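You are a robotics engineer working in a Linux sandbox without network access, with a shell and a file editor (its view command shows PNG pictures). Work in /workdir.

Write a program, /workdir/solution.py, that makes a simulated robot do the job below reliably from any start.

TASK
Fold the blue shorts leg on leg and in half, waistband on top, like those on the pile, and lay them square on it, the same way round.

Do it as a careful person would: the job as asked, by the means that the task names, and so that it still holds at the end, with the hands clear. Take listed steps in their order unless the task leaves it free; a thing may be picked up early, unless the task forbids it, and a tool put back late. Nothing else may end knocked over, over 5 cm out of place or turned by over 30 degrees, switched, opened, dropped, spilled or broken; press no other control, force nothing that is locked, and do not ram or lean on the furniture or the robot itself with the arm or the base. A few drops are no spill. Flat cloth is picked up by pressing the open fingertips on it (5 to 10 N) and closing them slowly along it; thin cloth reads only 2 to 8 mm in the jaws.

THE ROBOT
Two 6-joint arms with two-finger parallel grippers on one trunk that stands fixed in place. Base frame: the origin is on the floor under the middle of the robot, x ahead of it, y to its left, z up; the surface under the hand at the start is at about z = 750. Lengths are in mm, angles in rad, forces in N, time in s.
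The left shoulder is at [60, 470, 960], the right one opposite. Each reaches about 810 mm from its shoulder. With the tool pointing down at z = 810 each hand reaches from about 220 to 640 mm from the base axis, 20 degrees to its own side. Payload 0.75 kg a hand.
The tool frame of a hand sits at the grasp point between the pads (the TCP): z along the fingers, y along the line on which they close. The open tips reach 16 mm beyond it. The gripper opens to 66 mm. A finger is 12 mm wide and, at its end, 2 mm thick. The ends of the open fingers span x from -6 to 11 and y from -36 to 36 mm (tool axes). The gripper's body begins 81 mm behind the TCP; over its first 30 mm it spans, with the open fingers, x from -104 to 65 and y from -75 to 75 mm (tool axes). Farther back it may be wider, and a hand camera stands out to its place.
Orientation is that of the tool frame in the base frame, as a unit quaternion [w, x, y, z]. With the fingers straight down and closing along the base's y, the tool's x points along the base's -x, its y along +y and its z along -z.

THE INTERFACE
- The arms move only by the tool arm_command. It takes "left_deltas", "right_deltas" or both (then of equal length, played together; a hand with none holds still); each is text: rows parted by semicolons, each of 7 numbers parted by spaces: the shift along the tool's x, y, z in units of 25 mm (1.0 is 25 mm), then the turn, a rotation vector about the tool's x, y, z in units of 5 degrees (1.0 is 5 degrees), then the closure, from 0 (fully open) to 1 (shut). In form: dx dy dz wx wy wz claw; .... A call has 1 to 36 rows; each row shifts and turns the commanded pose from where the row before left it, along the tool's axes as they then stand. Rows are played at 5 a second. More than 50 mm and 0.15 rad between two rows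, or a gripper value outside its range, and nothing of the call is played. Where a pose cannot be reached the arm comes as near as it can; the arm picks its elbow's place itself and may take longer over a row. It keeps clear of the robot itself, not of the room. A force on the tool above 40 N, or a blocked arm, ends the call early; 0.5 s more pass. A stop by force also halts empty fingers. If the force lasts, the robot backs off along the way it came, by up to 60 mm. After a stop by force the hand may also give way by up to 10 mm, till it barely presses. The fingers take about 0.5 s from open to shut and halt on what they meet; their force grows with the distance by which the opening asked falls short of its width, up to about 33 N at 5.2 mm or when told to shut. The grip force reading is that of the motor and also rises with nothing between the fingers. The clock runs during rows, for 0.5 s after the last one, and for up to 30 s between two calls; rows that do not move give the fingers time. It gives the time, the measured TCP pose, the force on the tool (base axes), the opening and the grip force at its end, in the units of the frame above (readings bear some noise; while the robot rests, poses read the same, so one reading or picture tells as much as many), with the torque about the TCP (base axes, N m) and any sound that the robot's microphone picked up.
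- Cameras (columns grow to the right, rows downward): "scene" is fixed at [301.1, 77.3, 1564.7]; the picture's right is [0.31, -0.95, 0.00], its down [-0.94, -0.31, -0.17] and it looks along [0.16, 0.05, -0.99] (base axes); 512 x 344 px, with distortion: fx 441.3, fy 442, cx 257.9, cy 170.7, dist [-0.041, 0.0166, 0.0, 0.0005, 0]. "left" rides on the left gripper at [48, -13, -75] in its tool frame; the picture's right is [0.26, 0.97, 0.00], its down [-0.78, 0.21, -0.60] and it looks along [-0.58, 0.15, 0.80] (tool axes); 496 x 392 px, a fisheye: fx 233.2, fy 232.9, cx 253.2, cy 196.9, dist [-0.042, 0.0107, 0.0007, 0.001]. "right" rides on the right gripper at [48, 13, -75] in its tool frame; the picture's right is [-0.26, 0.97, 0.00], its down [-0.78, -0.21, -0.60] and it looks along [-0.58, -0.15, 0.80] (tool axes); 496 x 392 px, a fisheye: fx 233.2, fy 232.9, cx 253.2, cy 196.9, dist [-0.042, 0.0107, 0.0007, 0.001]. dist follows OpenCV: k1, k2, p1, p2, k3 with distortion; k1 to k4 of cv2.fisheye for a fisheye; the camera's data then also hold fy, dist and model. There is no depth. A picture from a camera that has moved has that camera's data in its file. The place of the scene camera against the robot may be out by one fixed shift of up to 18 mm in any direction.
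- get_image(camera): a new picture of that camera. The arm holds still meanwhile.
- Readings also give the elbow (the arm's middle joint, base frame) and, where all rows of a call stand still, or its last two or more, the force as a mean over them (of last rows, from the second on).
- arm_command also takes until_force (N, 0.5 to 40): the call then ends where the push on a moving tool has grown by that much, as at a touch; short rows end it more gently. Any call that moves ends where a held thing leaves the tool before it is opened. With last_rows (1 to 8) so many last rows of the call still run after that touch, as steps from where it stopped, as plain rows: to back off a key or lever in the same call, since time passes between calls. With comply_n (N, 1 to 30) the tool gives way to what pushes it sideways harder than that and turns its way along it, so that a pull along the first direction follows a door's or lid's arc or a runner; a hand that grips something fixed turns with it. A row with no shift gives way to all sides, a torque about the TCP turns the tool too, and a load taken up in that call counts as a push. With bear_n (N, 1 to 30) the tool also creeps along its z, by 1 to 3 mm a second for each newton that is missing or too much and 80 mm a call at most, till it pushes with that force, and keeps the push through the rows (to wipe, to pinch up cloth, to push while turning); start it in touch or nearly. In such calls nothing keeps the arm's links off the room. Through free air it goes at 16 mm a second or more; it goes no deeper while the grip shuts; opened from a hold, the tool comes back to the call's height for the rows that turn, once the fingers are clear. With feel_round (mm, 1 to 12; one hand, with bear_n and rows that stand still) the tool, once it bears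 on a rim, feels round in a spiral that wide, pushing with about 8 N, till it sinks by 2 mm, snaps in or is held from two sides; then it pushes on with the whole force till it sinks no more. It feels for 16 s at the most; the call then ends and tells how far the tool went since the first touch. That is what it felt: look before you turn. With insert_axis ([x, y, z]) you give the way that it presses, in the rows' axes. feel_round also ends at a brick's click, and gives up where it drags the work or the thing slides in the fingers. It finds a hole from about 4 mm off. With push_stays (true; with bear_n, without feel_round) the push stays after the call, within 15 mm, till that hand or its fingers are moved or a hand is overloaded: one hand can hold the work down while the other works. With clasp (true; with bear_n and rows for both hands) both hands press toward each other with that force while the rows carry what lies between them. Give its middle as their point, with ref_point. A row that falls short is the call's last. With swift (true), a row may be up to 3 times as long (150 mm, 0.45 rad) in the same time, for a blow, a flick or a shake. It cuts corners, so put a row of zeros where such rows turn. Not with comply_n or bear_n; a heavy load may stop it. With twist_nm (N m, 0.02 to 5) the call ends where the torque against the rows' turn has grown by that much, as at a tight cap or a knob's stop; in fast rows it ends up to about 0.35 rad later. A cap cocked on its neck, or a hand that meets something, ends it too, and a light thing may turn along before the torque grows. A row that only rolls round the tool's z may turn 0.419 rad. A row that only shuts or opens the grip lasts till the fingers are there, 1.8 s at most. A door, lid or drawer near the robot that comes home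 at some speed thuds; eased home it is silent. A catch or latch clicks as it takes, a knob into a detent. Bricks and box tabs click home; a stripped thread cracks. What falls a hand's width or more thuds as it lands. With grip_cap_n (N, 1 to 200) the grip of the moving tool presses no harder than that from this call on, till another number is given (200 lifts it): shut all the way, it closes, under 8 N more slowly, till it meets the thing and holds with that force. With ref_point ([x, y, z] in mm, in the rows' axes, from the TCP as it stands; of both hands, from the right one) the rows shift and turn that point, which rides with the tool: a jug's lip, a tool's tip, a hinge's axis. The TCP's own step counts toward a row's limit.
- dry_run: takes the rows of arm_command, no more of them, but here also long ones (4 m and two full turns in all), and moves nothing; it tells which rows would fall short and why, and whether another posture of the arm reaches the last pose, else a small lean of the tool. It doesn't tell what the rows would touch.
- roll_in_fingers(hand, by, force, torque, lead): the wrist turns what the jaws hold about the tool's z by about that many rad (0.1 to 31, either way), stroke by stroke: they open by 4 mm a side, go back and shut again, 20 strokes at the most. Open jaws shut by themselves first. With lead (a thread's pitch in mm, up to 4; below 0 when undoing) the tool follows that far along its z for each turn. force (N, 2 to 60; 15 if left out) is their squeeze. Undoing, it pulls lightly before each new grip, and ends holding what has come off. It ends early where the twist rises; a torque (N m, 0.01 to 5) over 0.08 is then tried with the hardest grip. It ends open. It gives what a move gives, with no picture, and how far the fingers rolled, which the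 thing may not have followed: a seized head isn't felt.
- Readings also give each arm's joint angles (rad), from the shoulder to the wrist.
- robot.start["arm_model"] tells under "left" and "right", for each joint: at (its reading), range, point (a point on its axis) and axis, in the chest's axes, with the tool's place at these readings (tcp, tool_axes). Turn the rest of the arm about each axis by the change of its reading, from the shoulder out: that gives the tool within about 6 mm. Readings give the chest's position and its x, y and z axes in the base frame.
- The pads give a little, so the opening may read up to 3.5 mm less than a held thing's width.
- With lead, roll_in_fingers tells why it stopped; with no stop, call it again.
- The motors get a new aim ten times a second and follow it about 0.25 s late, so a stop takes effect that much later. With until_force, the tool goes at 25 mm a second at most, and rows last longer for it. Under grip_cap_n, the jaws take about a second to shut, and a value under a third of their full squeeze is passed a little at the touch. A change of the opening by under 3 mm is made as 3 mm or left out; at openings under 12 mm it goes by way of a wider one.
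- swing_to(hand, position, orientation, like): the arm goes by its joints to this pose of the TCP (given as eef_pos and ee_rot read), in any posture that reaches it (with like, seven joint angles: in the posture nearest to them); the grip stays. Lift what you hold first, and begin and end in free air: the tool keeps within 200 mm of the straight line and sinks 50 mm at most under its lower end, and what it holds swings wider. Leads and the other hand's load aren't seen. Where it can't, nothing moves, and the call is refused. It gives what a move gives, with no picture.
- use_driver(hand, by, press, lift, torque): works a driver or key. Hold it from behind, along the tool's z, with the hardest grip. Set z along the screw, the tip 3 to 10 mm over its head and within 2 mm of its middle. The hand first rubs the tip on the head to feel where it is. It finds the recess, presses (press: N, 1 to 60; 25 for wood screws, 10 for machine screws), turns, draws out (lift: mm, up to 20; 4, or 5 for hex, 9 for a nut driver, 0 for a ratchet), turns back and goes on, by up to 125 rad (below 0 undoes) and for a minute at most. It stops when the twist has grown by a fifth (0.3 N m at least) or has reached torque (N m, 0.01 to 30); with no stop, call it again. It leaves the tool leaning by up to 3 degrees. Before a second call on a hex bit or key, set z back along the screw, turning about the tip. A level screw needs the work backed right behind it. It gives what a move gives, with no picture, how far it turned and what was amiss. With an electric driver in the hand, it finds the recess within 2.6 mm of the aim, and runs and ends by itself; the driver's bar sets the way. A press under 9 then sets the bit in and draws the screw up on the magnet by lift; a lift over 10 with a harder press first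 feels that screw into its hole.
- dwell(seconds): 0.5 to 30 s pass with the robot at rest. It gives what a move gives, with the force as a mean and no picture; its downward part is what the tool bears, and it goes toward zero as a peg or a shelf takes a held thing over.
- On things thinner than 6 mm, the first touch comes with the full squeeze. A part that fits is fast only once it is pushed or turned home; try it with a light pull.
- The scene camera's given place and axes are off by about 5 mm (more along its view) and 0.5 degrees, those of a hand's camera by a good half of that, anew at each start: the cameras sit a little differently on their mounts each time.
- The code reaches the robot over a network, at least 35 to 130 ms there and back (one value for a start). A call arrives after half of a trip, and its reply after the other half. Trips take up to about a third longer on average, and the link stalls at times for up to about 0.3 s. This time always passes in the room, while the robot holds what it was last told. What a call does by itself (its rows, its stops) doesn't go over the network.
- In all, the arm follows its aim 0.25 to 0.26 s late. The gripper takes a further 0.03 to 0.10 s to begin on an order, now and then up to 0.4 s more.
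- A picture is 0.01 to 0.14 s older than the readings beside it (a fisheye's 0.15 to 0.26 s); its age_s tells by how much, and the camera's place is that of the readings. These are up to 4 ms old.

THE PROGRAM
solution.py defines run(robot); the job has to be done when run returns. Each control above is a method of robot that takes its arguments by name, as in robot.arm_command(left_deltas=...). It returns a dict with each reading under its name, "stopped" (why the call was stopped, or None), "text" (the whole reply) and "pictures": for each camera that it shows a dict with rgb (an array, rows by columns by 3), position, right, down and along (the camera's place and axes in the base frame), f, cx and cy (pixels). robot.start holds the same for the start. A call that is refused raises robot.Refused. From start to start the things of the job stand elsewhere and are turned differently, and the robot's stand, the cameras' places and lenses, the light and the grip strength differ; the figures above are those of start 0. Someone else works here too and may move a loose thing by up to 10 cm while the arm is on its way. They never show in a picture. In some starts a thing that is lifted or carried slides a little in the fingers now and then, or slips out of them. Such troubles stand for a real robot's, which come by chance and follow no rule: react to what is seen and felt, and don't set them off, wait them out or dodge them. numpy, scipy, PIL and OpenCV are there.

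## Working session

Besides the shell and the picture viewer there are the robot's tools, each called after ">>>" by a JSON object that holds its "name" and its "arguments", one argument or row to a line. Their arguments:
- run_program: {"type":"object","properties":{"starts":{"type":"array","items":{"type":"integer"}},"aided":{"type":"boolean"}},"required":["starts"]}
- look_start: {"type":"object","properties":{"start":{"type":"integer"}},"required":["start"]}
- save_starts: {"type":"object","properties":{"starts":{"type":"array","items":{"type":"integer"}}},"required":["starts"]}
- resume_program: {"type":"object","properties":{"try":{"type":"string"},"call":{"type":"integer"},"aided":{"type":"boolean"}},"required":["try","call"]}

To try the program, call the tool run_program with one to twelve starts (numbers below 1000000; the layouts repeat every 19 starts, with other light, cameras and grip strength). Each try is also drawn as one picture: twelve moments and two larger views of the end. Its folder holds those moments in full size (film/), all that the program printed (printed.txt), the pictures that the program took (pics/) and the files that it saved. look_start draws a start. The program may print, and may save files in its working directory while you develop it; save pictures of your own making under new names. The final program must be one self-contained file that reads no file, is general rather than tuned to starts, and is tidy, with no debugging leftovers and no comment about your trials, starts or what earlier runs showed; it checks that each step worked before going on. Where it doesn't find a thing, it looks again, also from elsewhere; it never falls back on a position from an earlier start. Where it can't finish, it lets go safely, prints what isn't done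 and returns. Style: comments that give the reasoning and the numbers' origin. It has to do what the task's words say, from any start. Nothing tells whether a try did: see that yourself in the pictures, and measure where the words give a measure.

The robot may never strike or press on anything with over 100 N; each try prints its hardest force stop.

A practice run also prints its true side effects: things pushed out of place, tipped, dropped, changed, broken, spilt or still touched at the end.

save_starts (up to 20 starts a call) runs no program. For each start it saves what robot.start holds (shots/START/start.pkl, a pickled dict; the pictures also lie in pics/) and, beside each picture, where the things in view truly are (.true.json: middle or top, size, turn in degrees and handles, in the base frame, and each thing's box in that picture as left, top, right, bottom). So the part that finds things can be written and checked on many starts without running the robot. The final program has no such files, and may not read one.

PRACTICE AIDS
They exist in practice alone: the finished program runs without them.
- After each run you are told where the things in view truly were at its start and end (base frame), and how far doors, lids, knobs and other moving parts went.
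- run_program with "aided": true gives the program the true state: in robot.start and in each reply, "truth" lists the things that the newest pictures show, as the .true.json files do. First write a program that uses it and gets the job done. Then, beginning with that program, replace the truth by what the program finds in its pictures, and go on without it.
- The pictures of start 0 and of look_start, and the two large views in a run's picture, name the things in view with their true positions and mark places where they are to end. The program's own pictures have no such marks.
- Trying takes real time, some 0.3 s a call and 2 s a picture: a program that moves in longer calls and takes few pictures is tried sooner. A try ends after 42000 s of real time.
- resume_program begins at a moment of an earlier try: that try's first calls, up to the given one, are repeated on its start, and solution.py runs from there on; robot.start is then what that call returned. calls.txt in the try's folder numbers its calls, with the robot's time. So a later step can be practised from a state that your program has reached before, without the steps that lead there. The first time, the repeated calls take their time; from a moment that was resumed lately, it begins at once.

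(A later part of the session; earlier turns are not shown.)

```bash
cd /workdir; ls; ls work runs; cat work/lib0.py; cat work/geo.py; cat work/tv.py; cat work/mont.py
```

```text
pics
runs
shots
solution.py
start0
work
runs:
002_start1
003_start8
004_start15
004_start2
004_start3
004_start7
005_start14
005_start15
005_start2
005_start7
005_start8
005_start9
006_start14
006_start2
006_start3
006_start8

work:
all0.png
all1.png
all2.png
e1.py
e2.py
e3.py
e4.py
geo.py
lib0.py
mont.py
tmpl.py
tv.py
v.png
v2.png
import numpy as np, cv2, time, pickle
from scipy.spatial.transform import Rotation as Rot
np.set_printoptions(precision=1, suppress=True, linewidth=200)
SH={'left':np.array([60.,470,960]),'right':np.array([60.,-470,960])}
def qR(q): return Rot.from_quat([q[1],q[2],q[3],q[0]]).as_matrix()
def rv(v): return Rot.from_rotvec(v).as_matrix()
DOWN=np.diag([-1.,1,-1])
def orient(yaw=0., lean=0., lean_dir=0.):
    """yaw deg about vertical; then tips lean by lean deg toward lean_dir deg"""
    a=np.radians(lean_dir)
    return rv(np.radians(lean)*np.array([np.sin(a),-np.cos(a),0]))@rv([0,0,np.radians(yaw)])@DOWN
class Bot:
    def __init__(s,robot):
        s.r=robot; s.last=robot.start; s.cmd={}; s.claw={}; s.t0=time.time(); s.log=[]
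        for h in SH:
            s.cmd[h]=s.meas(h); s.claw[h]=0. if s.last[h+'_finger_gap']>30 else 1.
    def meas(s,h): return np.array(s.last[h+'_eef_pos'],float), qR(s.last[h+'_ee_rot'])
    def show(s,tag,hands=('left','right')):
        for h in hands:
            p,R=s.meas(h); c,C=s.cmd[h]
            print(f"{tag} t={s.last['t']:.1f} real={time.time()-s.t0:.0f} {h} p={p} err={p-c} rot={np.degrees(Rot.from_matrix(R@C.T).as_rotvec())} F={np.array(s.last[h+'_ft_force'])} gap={s.last[h+'_finger_gap']} gf={s.last[h+'_finger_force']} stop={s.last['stopped']}")
    def play(s,paths,**kw):
        n=len(next(iter(paths.values())))
        for i in range(0,n,36):
            args={}
            for h,path in paths.items():
                p,R=s.cmd[h]; rows=[]
                for q,Q,c in path[i:i+36]:
                    d=R.T@(q-p)/25; w=np.degrees(Rot.from_matrix(R.T@Q).as_rotvec())/5
                    rows.append(' '.join(f'{v:.4f}' for v in (*d,*w,c))); p,R=q,Q; s.claw[h]=c
                s.cmd[h]=(p,R); args[h+'_deltas']='; '.join(rows)
            s.last=s.r.arm_command(**args,**kw)
            if s.last['stopped']: break
        return s.last
    def move(s,step=40.,turn=0.13,hold=0,kw={},**goals):
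        n=1
        for h,g in goals.items():
            p,R=s.cmd[h]; Q=R if g[1] is None else g[1]
            n=max(n,int(np.ceil(np.linalg.norm(np.asarray(g[0])-p)/step)),int(np.ceil(Rot.from_matrix(R.T@Q).magnitude()/turn)))
        paths={}
        for h,g in goals.items():
            p,R=s.cmd[h]; Q=R if g[1] is None else g[1]; w=Rot.from_matrix(R.T@Q).as_rotvec(); c=s.claw[h]; c1=g[2] if len(g)>2 else c
            paths[h]=[(p+(np.asarray(g[0],float)-p)*k/n,R@rv(w*k/n),c+(c1-c)*k/n) for k in range(1,n+1)]
            paths[h]+=[paths[h][-1]]*hold
        return s.play(paths,**kw)
    def pic(s,cam):
        r=s.r.get_image(camera=cam); s.lastpic=r; return r['pictures'][cam]
    def sync(s,*hands):
        for h in hands: s.cmd[h]=(s.meas(h)[0],s.cmd[h][1])
    def press(s,hands,n=4,force=6):
        s.play({h:[(*s.cmd[h],s.claw[h])]*n for h in hands},bear_n=force)
    def pinch(s,hands,n0=4,n=4,force=6):
        s.play({h:[(*s.cmd[h],s.claw[h])]*n0+[(*s.cmd[h],s.claw[h]+(1-s.claw[h])*k/n) for k in range(1,n+1)] for h in hands},bear_n=force)
        for h in hands: s.cmd[h]=(s.meas(h)[0]-[0,0,6],s.cmd[h][1])
    def via(s,h,pts,step=45.,turn=0.14,**kw):
        s.play({h:s.path(h,pts,step,turn)},**kw)
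    def path(s,h,pts,step=45.,turn=0.14):
        p,R=s.cmd[h]; c=s.claw[h]; out=[]
        for g in pts:
            q=np.asarray(g[0],float); Q=R if g[1] is None else g[1]; c1=g[2] if len(g)>2 else c
            w=Rot.from_matrix(R.T@Q).as_rotvec(); n=max(1,int(np.ceil(np.linalg.norm(q-p)/step)),int(np.ceil(np.linalg.norm(w)/turn)))
            out+=[(p+(q-p)*k/n,R@rv(w*k/n),c+(c1-c)*k/n) for k in range(1,n+1)]; p,R,c=q,Q,c1
        return out
    def snap(s,tag,cams=('scene','right')):
        for c in cams: s.pic(c)
        for t in s.lastpic.get('truth') or []:
            if 'own_corners' in t: print('   ',tag,'own',t['own_corners'],'neck',t['neck'],'top',t['top_z'],'open',t['lies_open'])
def blue(tr): return [t for t in tr if 'own_corners' in t][0]
def frame(tr):
    c=np.array(blue(tr)['own_corners'])[:,:2]; o=(c[0]+c[1])/2; v=(c[1]-c[0]); v/=np.linalg.norm(v); u=np.array([v[1],-v[0]])
    return (lambda a,b,z: np.array([*(o+a*u+b*v),z])), np.degrees(np.arctan2(u[1],u[0]))
def camlook(h,campos,target):
    """tool pose whose hand camera stands at campos and looks (between the fingers, a bit above) at target"""
    d=np.asarray(target,float)-campos; yaw=np.degrees(np.arctan2(d[1],d[0])); el=np.degrees(np.arctan2(np.hypot(d[0],d[1]),-d[2]))
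    R=orient(yaw,el-15,yaw); return np.asarray(campos)-R@[48,13 if h=='right' else -13,-75],R
def lean_for(h,p,dirdeg,lim=590):
    for a in range(0,80,2):
        w=p-200*orient(0,a,dirdeg)[:,2]
        if np.linalg.norm(w-SH[h])<lim: return a
    return None
def radial(h,p,yaw,lim=590):
    d=p-SH[h]; dd=np.degrees(np.arctan2(d[1],d[0])); a=lean_for(h,p,dd,lim); return orient(yaw,78 if a is None else a,dd)
def flow(b,step=45.,turn=0.14,**ways):
    kw=ways.pop('kw',{})
    cur={h:(*b.cmd[h],b.claw[h]) for h in ways}; paths={h:[] for h in ways}
    for i in range(len(next(iter(ways.values())))):
        seg={}; n=1
        for h,w in ways.items():
            p,R,c=cur[h]; g=w[i]; q=np.asarray(g[0],float); Q=R if g[1] is None else g[1]; c1=g[2] if len(g)>2 else c
            r=Rot.from_matrix(R.T@Q).as_rotvec(); seg[h]=(p,R,c,q,r,c1); cur[h]=(q,Q,c1)
            n=max(n,int(np.ceil(np.linalg.norm(q-p)/step)),int(np.ceil(np.linalg.norm(r)/turn)))
        for h,(p,R,c,q,r,c1) in seg.items():
            paths[h]+=[(p+(q-p)*k/n,R@rv(r*k/n),c+(c1-c)*k/n) for k in range(1,n+1)]
    return b.play(paths,**kw)
def uv(deg): return np.array([np.cos(np.radians(deg)),np.sin(np.radians(deg)),0.])
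def Z(z): return np.array([0,0,float(z)])
def pinch_pose(h,tip,yaw,minlean=0,lim=592):
    """TCP pose for tips at tip, closing across yaw, leaning along yaw"""
    for a in list(range(minlean,61,2)):
        R=orient(yaw,a,yaw); p=np.asarray(tip,float)-16*R[:,2]+Z(6*np.sin(np.radians(a)))
        if np.linalg.norm(p-200*R[:,2]-SH[h])<lim: break
    print('  pinch pose',h,'tip',np.asarray(tip),'lean',a,'wrist dist',round(np.linalg.norm(p-200*R[:,2]-SH[h])))
    return p,R
def air(h,tip,yaw,lim=580):
    tip=np.asarray(tip,float); d=tip-SH[h]; dd=np.degrees(np.arctan2(d[1],d[0]))
    for a in np.arange(0,70,1.):
        R=orient(yaw,a,dd)
        if np.linalg.norm(tip-216*R[:,2]-SH[h])<lim: break
    return tip-16*R[:,2],R
def touch(b,poses,force=6,claw=None):
    """go over, down to near, then bear"""
    cl={h:(b.claw[h] if claw is None else claw) for h in poses}
    flow(b,**{h:[(p+Z(50),R,cl[h]),(p+Z(16),R)] for h,(p,R) in poses.items()})
    flow(b,**{h:[(b.cmd[h][0]+(p+Z(12)-b.meas(h)[0]),R)] for h,(p,R) in poses.items()}); b.show('over',list(poses))
    for h in poses: b.pic(h)
    for h in poses:
        R=b.cmd[h][1]
        b.play({h:[(*b.cmd[h],b.claw[h])]*7},bear_n=force,insert_axis=list(R.T@[0,0,-1.])); b.show('bear',[h]); print('    torque',b.last[h+'_ft_torque'],'want',poses[h][0])
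        b.cmd[h]=(b.meas(h)[0]-Z(6),R)
def close(b,h,n=8,force=6):
    p,R=b.cmd[h]; c=b.claw[h]
    b.play({h:[(p,R,c+(1-c)*k/n) for k in range(1,n+1)]+[(p,R,1)]},bear_n=force,insert_axis=list(R.T@[0,0,-1.])); b.show('shut',[h])
    b.cmd[h]=(b.meas(h)[0]-Z(6),R)
def truth(b):
    b.pic('scene'); return b.lastpic['truth']
def slide(b,pts,C,ang,shift=(0,0,0),n=8):
    """press with shut tips at pts, turn by ang about C"""
    yaw={h:-ang/2 for h in pts}
    touch(b,{h:air(h,p,yaw[h]) for h,p in pts.items()},force=4,claw=1)
    off={h:b.cmd[h][0]-air(h,pts[h],yaw[h])[0] for h in pts}; ways={h:[] for h in pts}
    for k in range(1,n+1):
        for h,p in pts.items():
            q,R=air(h,C+rv([0,0,np.radians(ang*k/n)])@(p-C)+np.asarray(shift)*k/n,yaw[h]+ang*k/n); ways[h].append((q+off[h],R))
    flow(b,step=30,**ways); b.show('slid'); b.snap('slid',('scene',))
    flow(b,**{h:[(b.cmd[h][0]+Z(80),None)] for h in pts}); b.sync(*pts)
def park(b):
    flow(b,left=[([260,450,1030],orient(0,-15,0),0)],right=[([260,-400,1030],orient(0,-15,0),0)]); b.sync('left','right')
def centre_fold(b,tr,uH=110,uW=450,endH=(250,30),psi=30):
    G,yaw=frame(tr); neck=np.array(blue(tr)['neck']); 
    H=G(uH,0,753); W=np.array([*neck[:2],753])-(480-uW)*uv(yaw)
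    touch(b,{'left':pinch_pose('left',W,yaw),'right':pinch_pose('right',H,yaw,minlean=10)})
    close(b,'left'); close(b,'right'); b.snap('pinched',('scene','right','left'))
    L=np.linalg.norm(W-H)
    Hf=np.array([*endH,765]); u=uv(psi); v=uv(psi+90); Wf=Hf+L*u
    def P(H,W): 
        d=W-H; a=np.degrees(np.arctan2(d[1],d[0])); m=(H+W)/2; d*=L/np.linalg.norm(d)/2
        return air('left',m+d,a),air('right',m-d,a)
    def go(seq):
        s=[P(*x) for x in seq]; flow(b,left=[x[0] for x in s],right=[x[1] for x in s])
    Hs=Hf-300*v+Z(300); Ws=Wf-220*v+Z(320)
    go([(H+Z(50),W+Z(60))]); b.show('lift'); b.snap('lift1',('scene',))
    b.sync('left','right')
    go([(H+(Hs-H)*k/5+Z(50*(1-k/5)),W+(Ws-W)*k/5+Z(60*(1-k/5))) for k in range(1,6)]); b.show('top'); b.snap('top',('scene','right','left'))
    seq=[(Hs+(Hf-Hs)*k/8+Z(25*np.sin(np.pi*k/8)),Ws+(Wf-Ws)*k/8+Z(25*np.sin(np.pi*k/8))) for k in range(1,9)]
    go(seq[:4]); b.show('mid'); b.snap('mid',('scene',))
    go(seq[4:]+[(Hf+30*v,Wf+30*v)]); b.show('down'); b.snap('down',('scene',))
    flow(b,**{h:[(b.cmd[h][0],None,0.6),(b.cmd[h][0]+Z(90),None)] for h in SH}); park(b); b.snap('end',('scene','right','left'))
import numpy as np, cv2, json, pickle
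def project(p, P):
    P=np.asarray(P,float); d=P-np.asarray(p['position'])
    x=d@np.asarray(p['right']); y=d@np.asarray(p['down']); z=d@np.asarray(p['along'])
    k=p['dist']
    if p['model']=='fisheye':
        r=np.hypot(x,y); th=np.arctan2(r,z); t2=th*th
        td=th*(1+t2*(k[0]+t2*(k[1]+t2*(k[2]+t2*k[3]))))
        s=td/np.maximum(r,1e-9); u,v=x*s,y*s; ok=th<1.4
    else:
        zz=np.maximum(z,1e-6); a,b=x/zz,y/zz; r2=a*a+b*b
        g=1+r2*(k[0]+r2*(k[1]+r2*k[4]))
        u=a*g+2*k[2]*a*b+k[3]*(r2+2*a*a); v=b*g+k[2]*(r2+2*b*b)+2*k[3]*a*b; ok=(z>0)&(r2<1.5)
    return p['cx']+p['f']*u, p['cy']+p['fy']*v, ok
def top(p, z, xr=(100,900), yr=(-550,900), res=2.0):
    xs=np.arange(xr[1],xr[0],-res); ys=np.arange(yr[1],yr[0],-res)
    X,Y=np.meshgrid(xs,ys,indexing='ij')
    u,v,ok=project(p,np.stack([X,Y,np.full_like(X,z)],-1))
    u=np.where(ok,u,-10); 
    return cv2.remap(np.ascontiguousarray(p['rgb']),u.astype('f4'),v.astype('f4'),cv2.INTER_CUBIC)
def load(png):
    p=json.load(open(png[:-4]+'.json')); p['rgb']=cv2.imread(png)[:,:,::-1].copy(); return p
import sys
from geo import *
def grid(im,xr,yr,res):
    for x in range(-1000,1000,100):
        if xr[0]<x<xr[1]: r=int((xr[1]-x)/res); cv2.line(im,(0,r),(8,r),(255,255,0)); cv2.putText(im,str(x),(10,r+4),0,0.35,(255,0,0))
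    for y in range(-1000,1000,100):
        if yr[0]<y<yr[1]: c=int((yr[1]-y)/res); cv2.line(im,(c,0),(c,8),(255,255,0)); cv2.putText(im,str(y),(c-10,20),0,0.35,(255,0,0))
    return im
if __name__=='__main__':
    cols=int(sys.argv[1]); res=float(sys.argv[2]); x0,x1,y0,y1,z=map(float,sys.argv[3].split(','))
    ims=[]
    for f in sys.argv[4:]:
        im=grid(top(load(f),z,(x0,x1),(y0,y1),res),(x0,x1),(y0,y1),res); t=f.split('/'); cv2.putText(im,t[-3]+' '+t[-1][:-4],(30,im.shape[0]-6),0,0.45,(255,255,0)); ims.append(im)
    while len(ims)%cols: ims.append(ims[0]*0)
    cv2.imwrite('/workdir/work/v.png',np.vstack([np.hstack(ims[i:i+cols]) for i in range(0,len(ims),cols)])[:,:,::-1])
import sys,cv2,numpy as np
def mont(files,out,cols=3,w=500,h=380):
    ims=[]
    for f in files:
        im=cv2.imread(f); s=min(w/im.shape[1],h/im.shape[0]); im=cv2.resize(im,None,fx=s,fy=s,interpolation=cv2.INTER_AREA if s<1 else cv2.INTER_CUBIC)
        c=np.zeros((h,w,3),'u1'); c[:im.shape[0],:im.shape[1]]=im
        t=f.split('/'); cv2.putText(c,(t[-3] if len(t)>2 else '')+' '+t[-1][:-4],(4,14),0,0.45,(0,255,255),1); ims.append(c)
    while len(ims)%cols: ims.append(np.zeros((h,w,3),'u1'))
    cv2.imwrite(out,np.vstack([np.hstack(ims[i:i+cols]) for i in range(0,len(ims),cols)]))
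if __name__=='__main__':
    cols=int(sys.argv[1]); w=int(sys.argv[2]); mont(sys.argv[3:],'/workdir/work/v.png',cols,w,int(w*0.76))
```

```bash
cd /workdir; cat work/e4.py; cat work/e3.py; ls shots/2 shots/2/pics; cat shots/2/pics/*scene*.true.json
```

```text
def run(robot):
    b=Bot(robot); tr=robot.start['truth']; G,yaw=frame(tr); rec=[]
    rng=np.random.default_rng(1)
    def shot(h,tag=''):
        p=b.pic(h); rec.append((h,tag,p,{k:v for k,v in b.last.items() if k not in('pictures','text','truth')},b.cmd[h]))
    park(b); sc=b.pic('scene'); shot('left'); shot('right')
    def safe(h,s):
        return (np.array([280,s*420,1000.]),orient(0,0,0))
    for h,s in (('left',1),('right',-1)):
        c=blue(tr)['centre'][1]
        for k in range(26):
            x=rng.uniform(260,620); y=s*rng.uniform(-60,380); z=rng.choice([800,830,900,1000,1050]); yw=rng.uniform(-50,50)
            if np.hypot(x-60,y-s*470)>700: y=s*(470-np.sqrt(700**2-(x-60)**2))
            p,R=air(h,[x,y,z],yw)
            flow(b,**{h:[(p,R)]}); robot.dwell(seconds=0.5); b.last=robot.get_image(camera='scene') if False else b.last
            r=robot.get_image(camera=h); rec.append((h,'air',r['pictures'][h],{k:v for k,v in r.items() if k not in('pictures','text','truth')} , b.cmd[h], {k:v for k,v in b.last.items() if k not in('pictures','text','truth')}))
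        # touch tests
        tip=G(90,s*170,753)
        for tilt in (-4,0,4):
            R=orient(0,tilt,90); p=tip-16*R[:,2]
            flow(b,**{h:[(p+Z(60),R),(p+Z(12),R),(p+Z(12),R)]}); shot(h,f'over{tilt}'); print(h,tilt,'free torque',b.last[h+'_ft_torque'],b.last[h+'_ft_force'])
            b.play({h:[(*b.cmd[h],0)]*8},bear_n=9); b.show('bear',[h]); print('    torque',b.last[h+'_ft_torque']); shot(h,f'touch{tilt}')
            if tilt==4:
                b.play({h:[(*b.cmd[h],0)]*10},bear_n=9,comply_n=1); b.show('comply',[h]); print('    torque',b.last[h+'_ft_torque']); shot(h,'comply')
            b.cmd[h]=(b.meas(h)[0]-Z(6),b.cmd[h][1])
            flow(b,**{h:[(b.cmd[h][0]+Z(50),None)]}); b.sync(h)
        flow(b,**{h:[safe(h,s)]})
    pickle.dump(dict(rec=rec,scene=sc,truth=tr,model=robot.start['arm_model']),open('cal.pkl','wb'))
def run(robot):
    b=Bot(robot); tr=robot.start['truth']; G,yaw=frame(tr); c=blue(tr)['centre'][:2]
    if c==[452,56]: centre_fold(b,tr,110,410)
    elif c==[436,56]: centre_fold(b,tr,85,420)
    elif c==[431,17]:
        slide(b,{'left':G(170,200,753),'right':G(170,-200,753)},G(200,0,753),30,(30,0,0)); park(b); b.snap('park',('scene','left','right'))
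        centre_fold(b,truth(b),110,450)
    elif c==[462,64]:
        slide(b,{'left':G(380,170,753),'right':G(80,-220,753)},G(150,-100,753),30,(20,-20,0)); park(b); b.snap('park',('scene','left','right'))
        centre_fold(b,truth(b),130,450)
    elif c==[432,2]:
        slide(b,{'left':G(110,150,753),'right':G(370,-150,753)},G(240,0,753),-80,(30,0,0),12); park(b); b.snap('park',('scene','left','right'))
    elif c==[449,-97]:
        slide(b,{'left':G(330,200,753),'right':G(110,-150,753)},G(220,0,753),75,(60,100,0),12); park(b); b.snap('park',('scene','left','right'))
shots/2:
pics
start.pkl

shots/2/pics:
000_left.json
000_left.png
000_left.true.json
000_right.json
000_right.png
000_right.true.json
000_scene.json
000_scene.png
000_scene.true.json
{"time_s": 0.0, "things": [{"name": "blue shorts", "centre": [462.0, 64.0, 753.0], "corners": [[233.0, 388.0, 756.0], [215.0, -246.0, 756.0], [698.0, -137.0, 760.0], [709.0, 256.0, 757.0]], "top_z": 767.0, "own_corners": [[215.0, -246.0, 756.0], [233.0, 388.0, 756.0], [709.0, 256.0, 757.0], [698.0, -137.0, 760.0]], "lies_open": 1.0, "neck": [704.0, 57.0, 753.0], "box": [142, 57, 493, 282]}, {"name": "folded beige shorts", "centre": [424.0, 645.0, 774.0], "size": [317.0, 278.0, 16.0], "yaw": -88.0, "tilt": 0, "foot_top_z": [766.0, 782.0], "box": [-3, 121, 97, 250]}, {"name": "folded grey shorts", "centre": [417.0, 631.0, 758.0], "size": [317.0, 278.0, 16.0], "yaw": -91.0, "tilt": 0, "foot_top_z": [747.0, 768.0], "box": [42, 121, 104, 248]}]}
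```

```bash
cd /workdir; ls runs/005_start2 runs/005_start2/pics runs/005_start2/film pics start0/pics
```

```text
pics:

runs/005_start2:
calls.txt
film
film.png
pics
printed.txt
solution.py

runs/005_start2/film:
00_0s.png
01_5s.png
02_12s.png
03_13s.png
04_19s.png
05_37s.png
06_37s.png
07_41s.png
08_44s.png
09_46s.png
10_55s.png
11_55s.png

runs/005_start2/pics:
000_left.json
000_left.png
000_right.json
000_right.png
000_scene.json
000_scene.png
003_left.json
003_left.png
004_right.json
004_right.png
009_scene.json
009_scene.png
012_scene.json
012_scene.png
013_left.json
013_left.png
014_right.json
014_right.png
015_scene.json
015_scene.png
018_left.json
018_left.png
019_right.json
019_right.png
027_scene.json
027_scene.png
028_right.json
028_right.png
029_left.json
029_left.png
031_scene.json
031_scene.png
033_scene.json
033_scene.png
034_right.json
034_right.png
035_left.json
035_left.png
037_scene.json
037_scene.png
039_scene.json
039_scene.png
043_scene.json
043_scene.png
044_right.json
044_right.png
045_left.json
045_left.png

start0/pics:
000_left.json
000_left.png
000_right.json
000_right.png
000_scene.json
000_scene.png
```

View /workdir/shots/2/pics/000_scene.png

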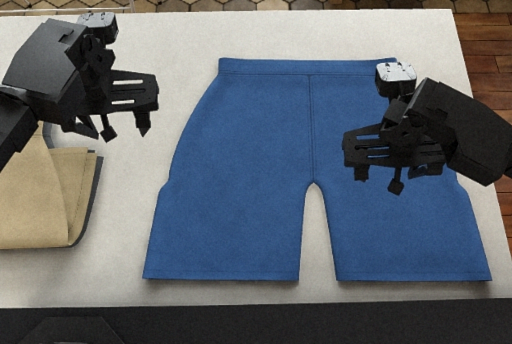

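View /workdir/runs/005_start2/film.png

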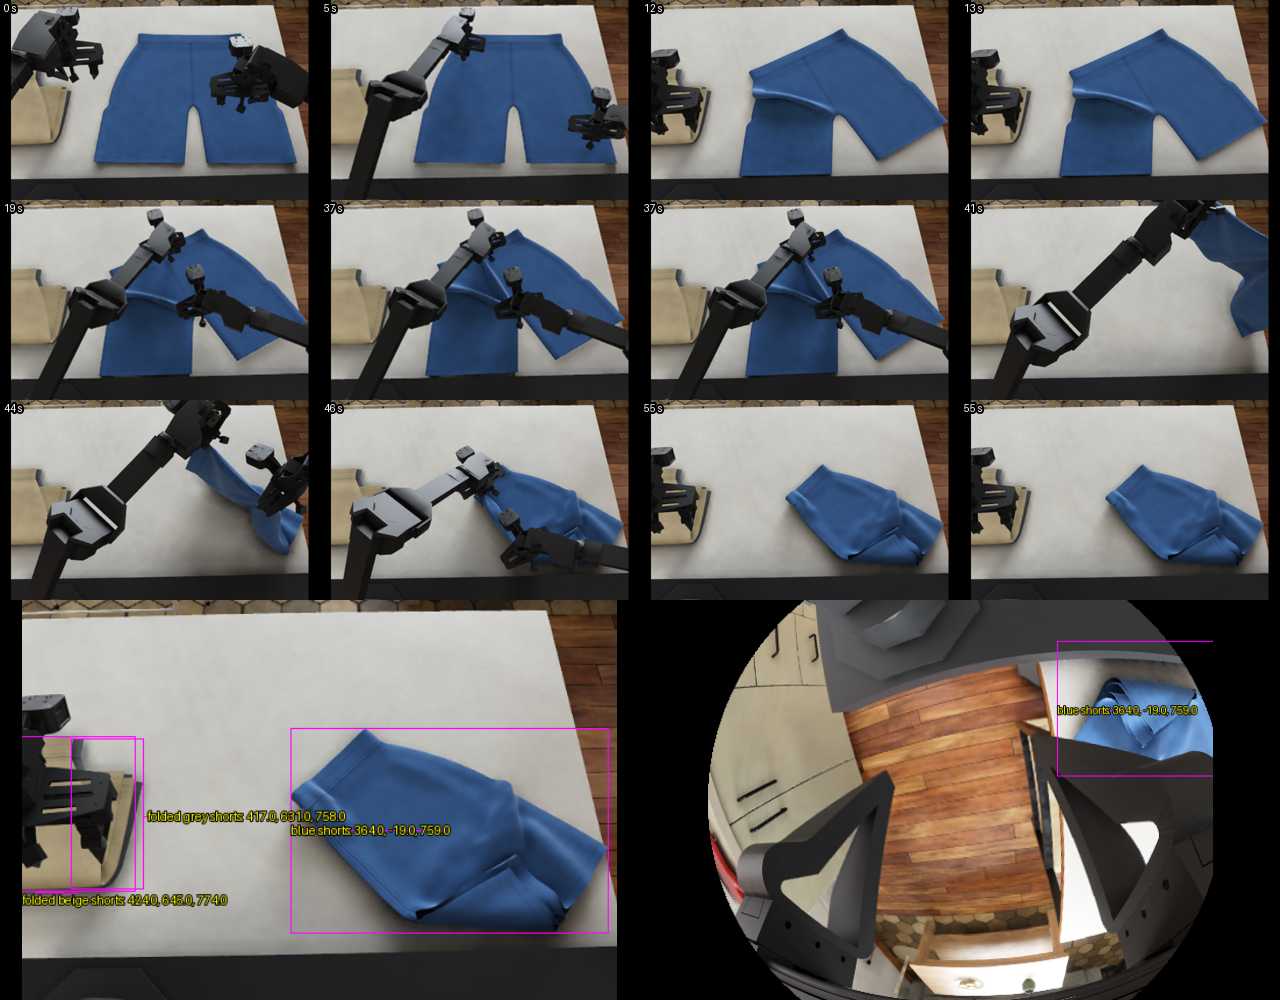

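```bash
cd /workdir; python work/mont.py 3 520 runs/005_start2/pics/045_left.png runs/005_start2/pics/043_scene.png runs/005_start2/pics/033_scene.png runs/005_start2/pics/037_scene.png runs/005_start2/pics/039_scene.png runs/005_start2/pics/034_right.png; cat runs/005_start2/printed.txt
```

```text
over t=3.0 real=5 left p=[610.4 231.3 784.1] err=[4.7 3.7 3.7] rot=[0.2 0.  0.4] F=[-3.3  1.8  2.4] gap=0.0 gf=25.8 stop=None
over t=3.0 real=5 right p=[ 297.8 -148.8  781.9] err=[1.1 7.5 8.6] rot=[ 1.  -0.6  0.3] F=[0.4 1.2 2.3] gap=0.0 gf=25.6 stop=None
bear t=5.0 real=23 left p=[611.5 230.6 769.1] err=[  5.8   3.  -11.3] rot=[ 0.1 -0.3  0.3] F=[-12.4   5.7   8.7] gap=0.0 gf=26.0 stop=None
    torque [0.02, 0.25, -0.01] want [607.1 230.8 768.9]
bear t=7.0 real=50 right p=[ 298.3 -148.9  770.1] err=[ 1.6  7.4 -3.2] rot=[ 1.1 -0.6  0.2] F=[-1.9 -1.3  7.9] gap=0.0 gf=25.4 stop=None
    torque [-0.12, 0.16, -0.02] want [ 297.7 -151.2  769. ]
slid t=9.2 real=85 left p=[479.9 290.  768.6] err=[10.4 -3.4  5.4] rot=[-0.8 -1.8  0.2] F=[ 9.4 -2.5  7.4] gap=0.0 gf=25.6 stop=None
slid t=9.2 real=85 right p=[ 381.8 -188.7  769.7] err=[-5.3  1.1  5.6] rot=[ 1.2 -0.3  0.1] F=[-7.1 -2.6  7.7] gap=0.0 gf=25.3 stop=None
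    slid own [[348.0, -312.0, 753.0], [194.0, 370.0, 755.0], [552.0, 357.0, 755.0], [728.0, 3.0, 759.0]] neck [641.0, 179.0, 753.0] top 787.0 open 0.94
    park own [[351.0, -314.0, 752.0], [190.0, 368.0, 754.0], [548.0, 359.0, 755.0], [727.0, 7.0, 759.0]] neck [638.0, 181.0, 753.0] top 788.0 open 0.95
  pinch pose left tip [608.8 174.1 753. ] lean 12 wrist dist 591
  pinch pose right tip [397.   56.9 753. ] lean 14 wrist dist 589
over t=16.6 real=133 left p=[606.9 174.6 781.3] err=[-0.1  7.3  0.9] rot=[0.6 0.3 0.4] F=[-15.6  10.3   1.7] gap=65.9 gf=0.0 stop=None
over t=16.6 real=133 right p=[394.8  57.  782.1] err=[ 1.2 -1.9  7.1] rot=[ 0.2  0.3 -0.1] F=[ -9.3 -18.2   2.3] gap=65.9 gf=0.0 stop=None
bear t=18.7 real=163 left p=[608.9 173.5 770.6] err=[ 1.9  6.2 -9.8] rot=[ 0.5 -0.4  0.4] F=[-13.4   8.5   8.6] gap=65.9 gf=0.1 stop=None
    torque [0.15, 0.26, -0.06] want [605.6 173.3 769.9]
bear t=20.6 real=190 right p=[396.9  60.7 773. ] err=[ 3.3  1.8 -2. ] rot=[ 1.  -0.4 -0.1] F=[-4.2 -9.5  7. ] gap=65.7 gf=0.1 stop=None
    torque [-0.03, 0.21, 0.13] want [393.3  56.  770. ]
shut t=28.0 real=273 left p=[611.7 170.9 770.2] err=[ 2.8 -2.6  5.6] rot=[-0.1 -1.4  0.2] F=[-0.2  0.8  9.2] gap=8.4 gf=5.6 stop=None
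shut t=36.5 real=417 right p=[395.6  66.5 771.9] err=[-1.3  5.8  4.9] rot=[ 1.7 -1.2  0.2] F=[-5.2 -7.8  8.3] gap=7.1 gf=6.0 stop=None
    pinched own [[361.0, -307.0, 754.0], [190.0, 349.0, 754.0], [577.0, 330.0, 756.0], [725.0, 26.0, 762.0]] neck [637.0, 177.0, 780.0] top 787.0 open 0.91
lift t=38.4 real=463 left p=[593.8 172.9 808.6] err=[-11.7  -2.9 -20. ] rot=[ 1.1  1.3 -0.7] F=[12.8 -7.6 -4.2] gap=4.6 gf=31.6 stop=None
lift t=38.4 real=463 right p=[387.8  45.  795.8] err=[ -7.4  -8.9 -22.8] rot=[-0.7  0.5 -0.1] F=[ 2.5  6.4 -3.6] gap=6.9 gf=4.5 stop=None
    lift1 own [[366.0, -307.0, 753.0], [192.0, 328.0, 755.0], [559.0, 316.0, 756.0], [715.0, 42.0, 762.0]] neck [616.0, 185.0, 815.0] top 815.0 open 0.87
top t=41.1 real=514 left p=[ 561.1  -38.1 1080.4] err=[  5.8  -3.5 -11.8] rot=[2.5 1.2 0.1] F=[ 12.7 -12.4   0.9] gap=4.6 gf=32.0 stop=None
top t=41.1 real=514 right p=[ 409.5 -224.3 1084.2] err=[5.  0.4 2.7] rot=[ 0.4  0.7 -0.4] F=[9.4 6.3 1.5] gap=4.0 gf=33.1 stop=None
    top own [[367.0, -307.0, 751.0], [297.0, -217.0, 751.0], [583.0, -12.0, 914.0], [618.0, -23.0, 913.0]] neck [574.0, -21.0, 1081.0] top 1086.0 open 0.15
mid t=43.5 real=561 left p=[512.5  56.1 982.8] err=[ 3.1 -2.1 17.7] rot=[-0.1 -0.5 -0.1] F=[-0.6 -0.2  1.4] gap=4.6 gf=31.2 stop=None
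mid t=43.5 real=561 right p=[332.2 -98.8 973.7] err=[ 5.9 -0.  17.6] rot=[ 0.8 -0.2  0.2] F=[0.  0.5 2.8] gap=4.0 gf=33.0 stop=None
    mid own [[368.0, -305.0, 752.0], [278.0, -208.0, 751.0], [528.0, 90.0, 803.0], [570.0, 71.0, 797.0]] neck [530.0, 72.0, 987.0] top 987.0 open 0.22
down t=45.9 real=625 left p=[449.3 175.1 787.6] err=[ 4.7 -1.9  6.6] rot=[0.9 0.3 0.3] F=[ 7.3 -6.2 -2.6] gap=4.6 gf=31.5 stop=None
down t=45.9 real=625 right p=[243.6  52.8 793.1] err=[ 8.6 -3.2 12.1] rot=[ 0.1 -0.3  0. ] F=[ -4.2 -14.3   2.4] gap=4.0 gf=33.0 stop=None
    down own [[344.0, -299.0, 752.0], [272.0, -207.0, 751.0], [543.0, 110.0, 752.0], [571.0, 94.0, 758.0]] neck [471.0, 188.0, 791.0] top 793.0 open 0.43
    end own [[344.0, -299.0, 752.0], [272.0, -207.0, 751.0], [544.0, 109.0, 752.0], [572.0, 93.0, 758.0]] neck [438.0, 222.0, 787.0] top 790.0 open 0.46
```

View /workdir/work/v.png

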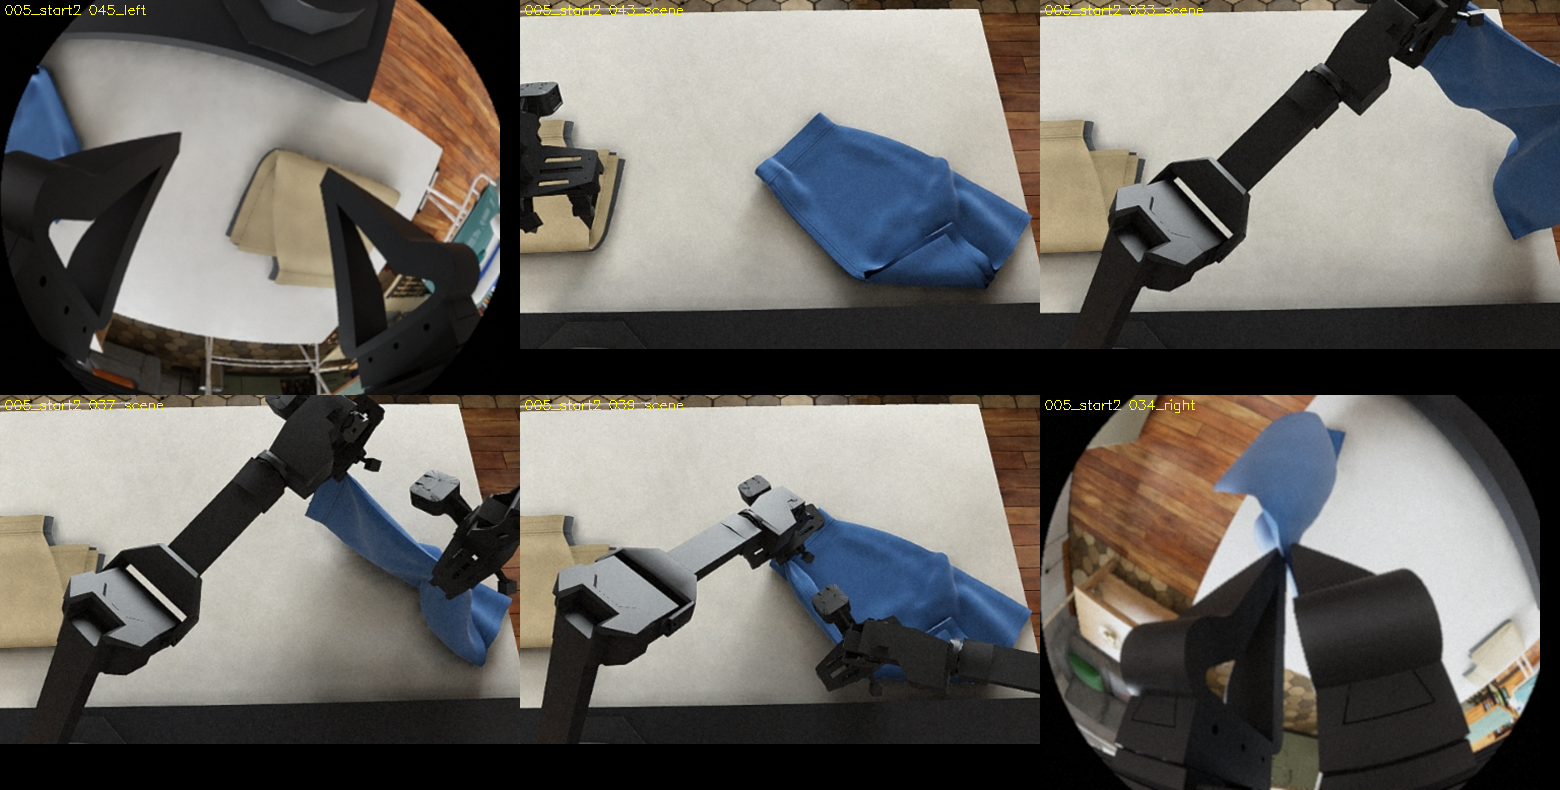

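```bash
cd /workdir/work; python tv.py 3 1.0 180,700,250,850,782 ../shots/1/pics/000_scene.png ../shots/11/pics/000_scene.png ../shots/14/pics/000_scene.png ../shots/15/pics/000_scene.png ../shots/8/pics/000_scene.png ../runs/005_start2/pics/045_left.png
```

```text
(no output)
```

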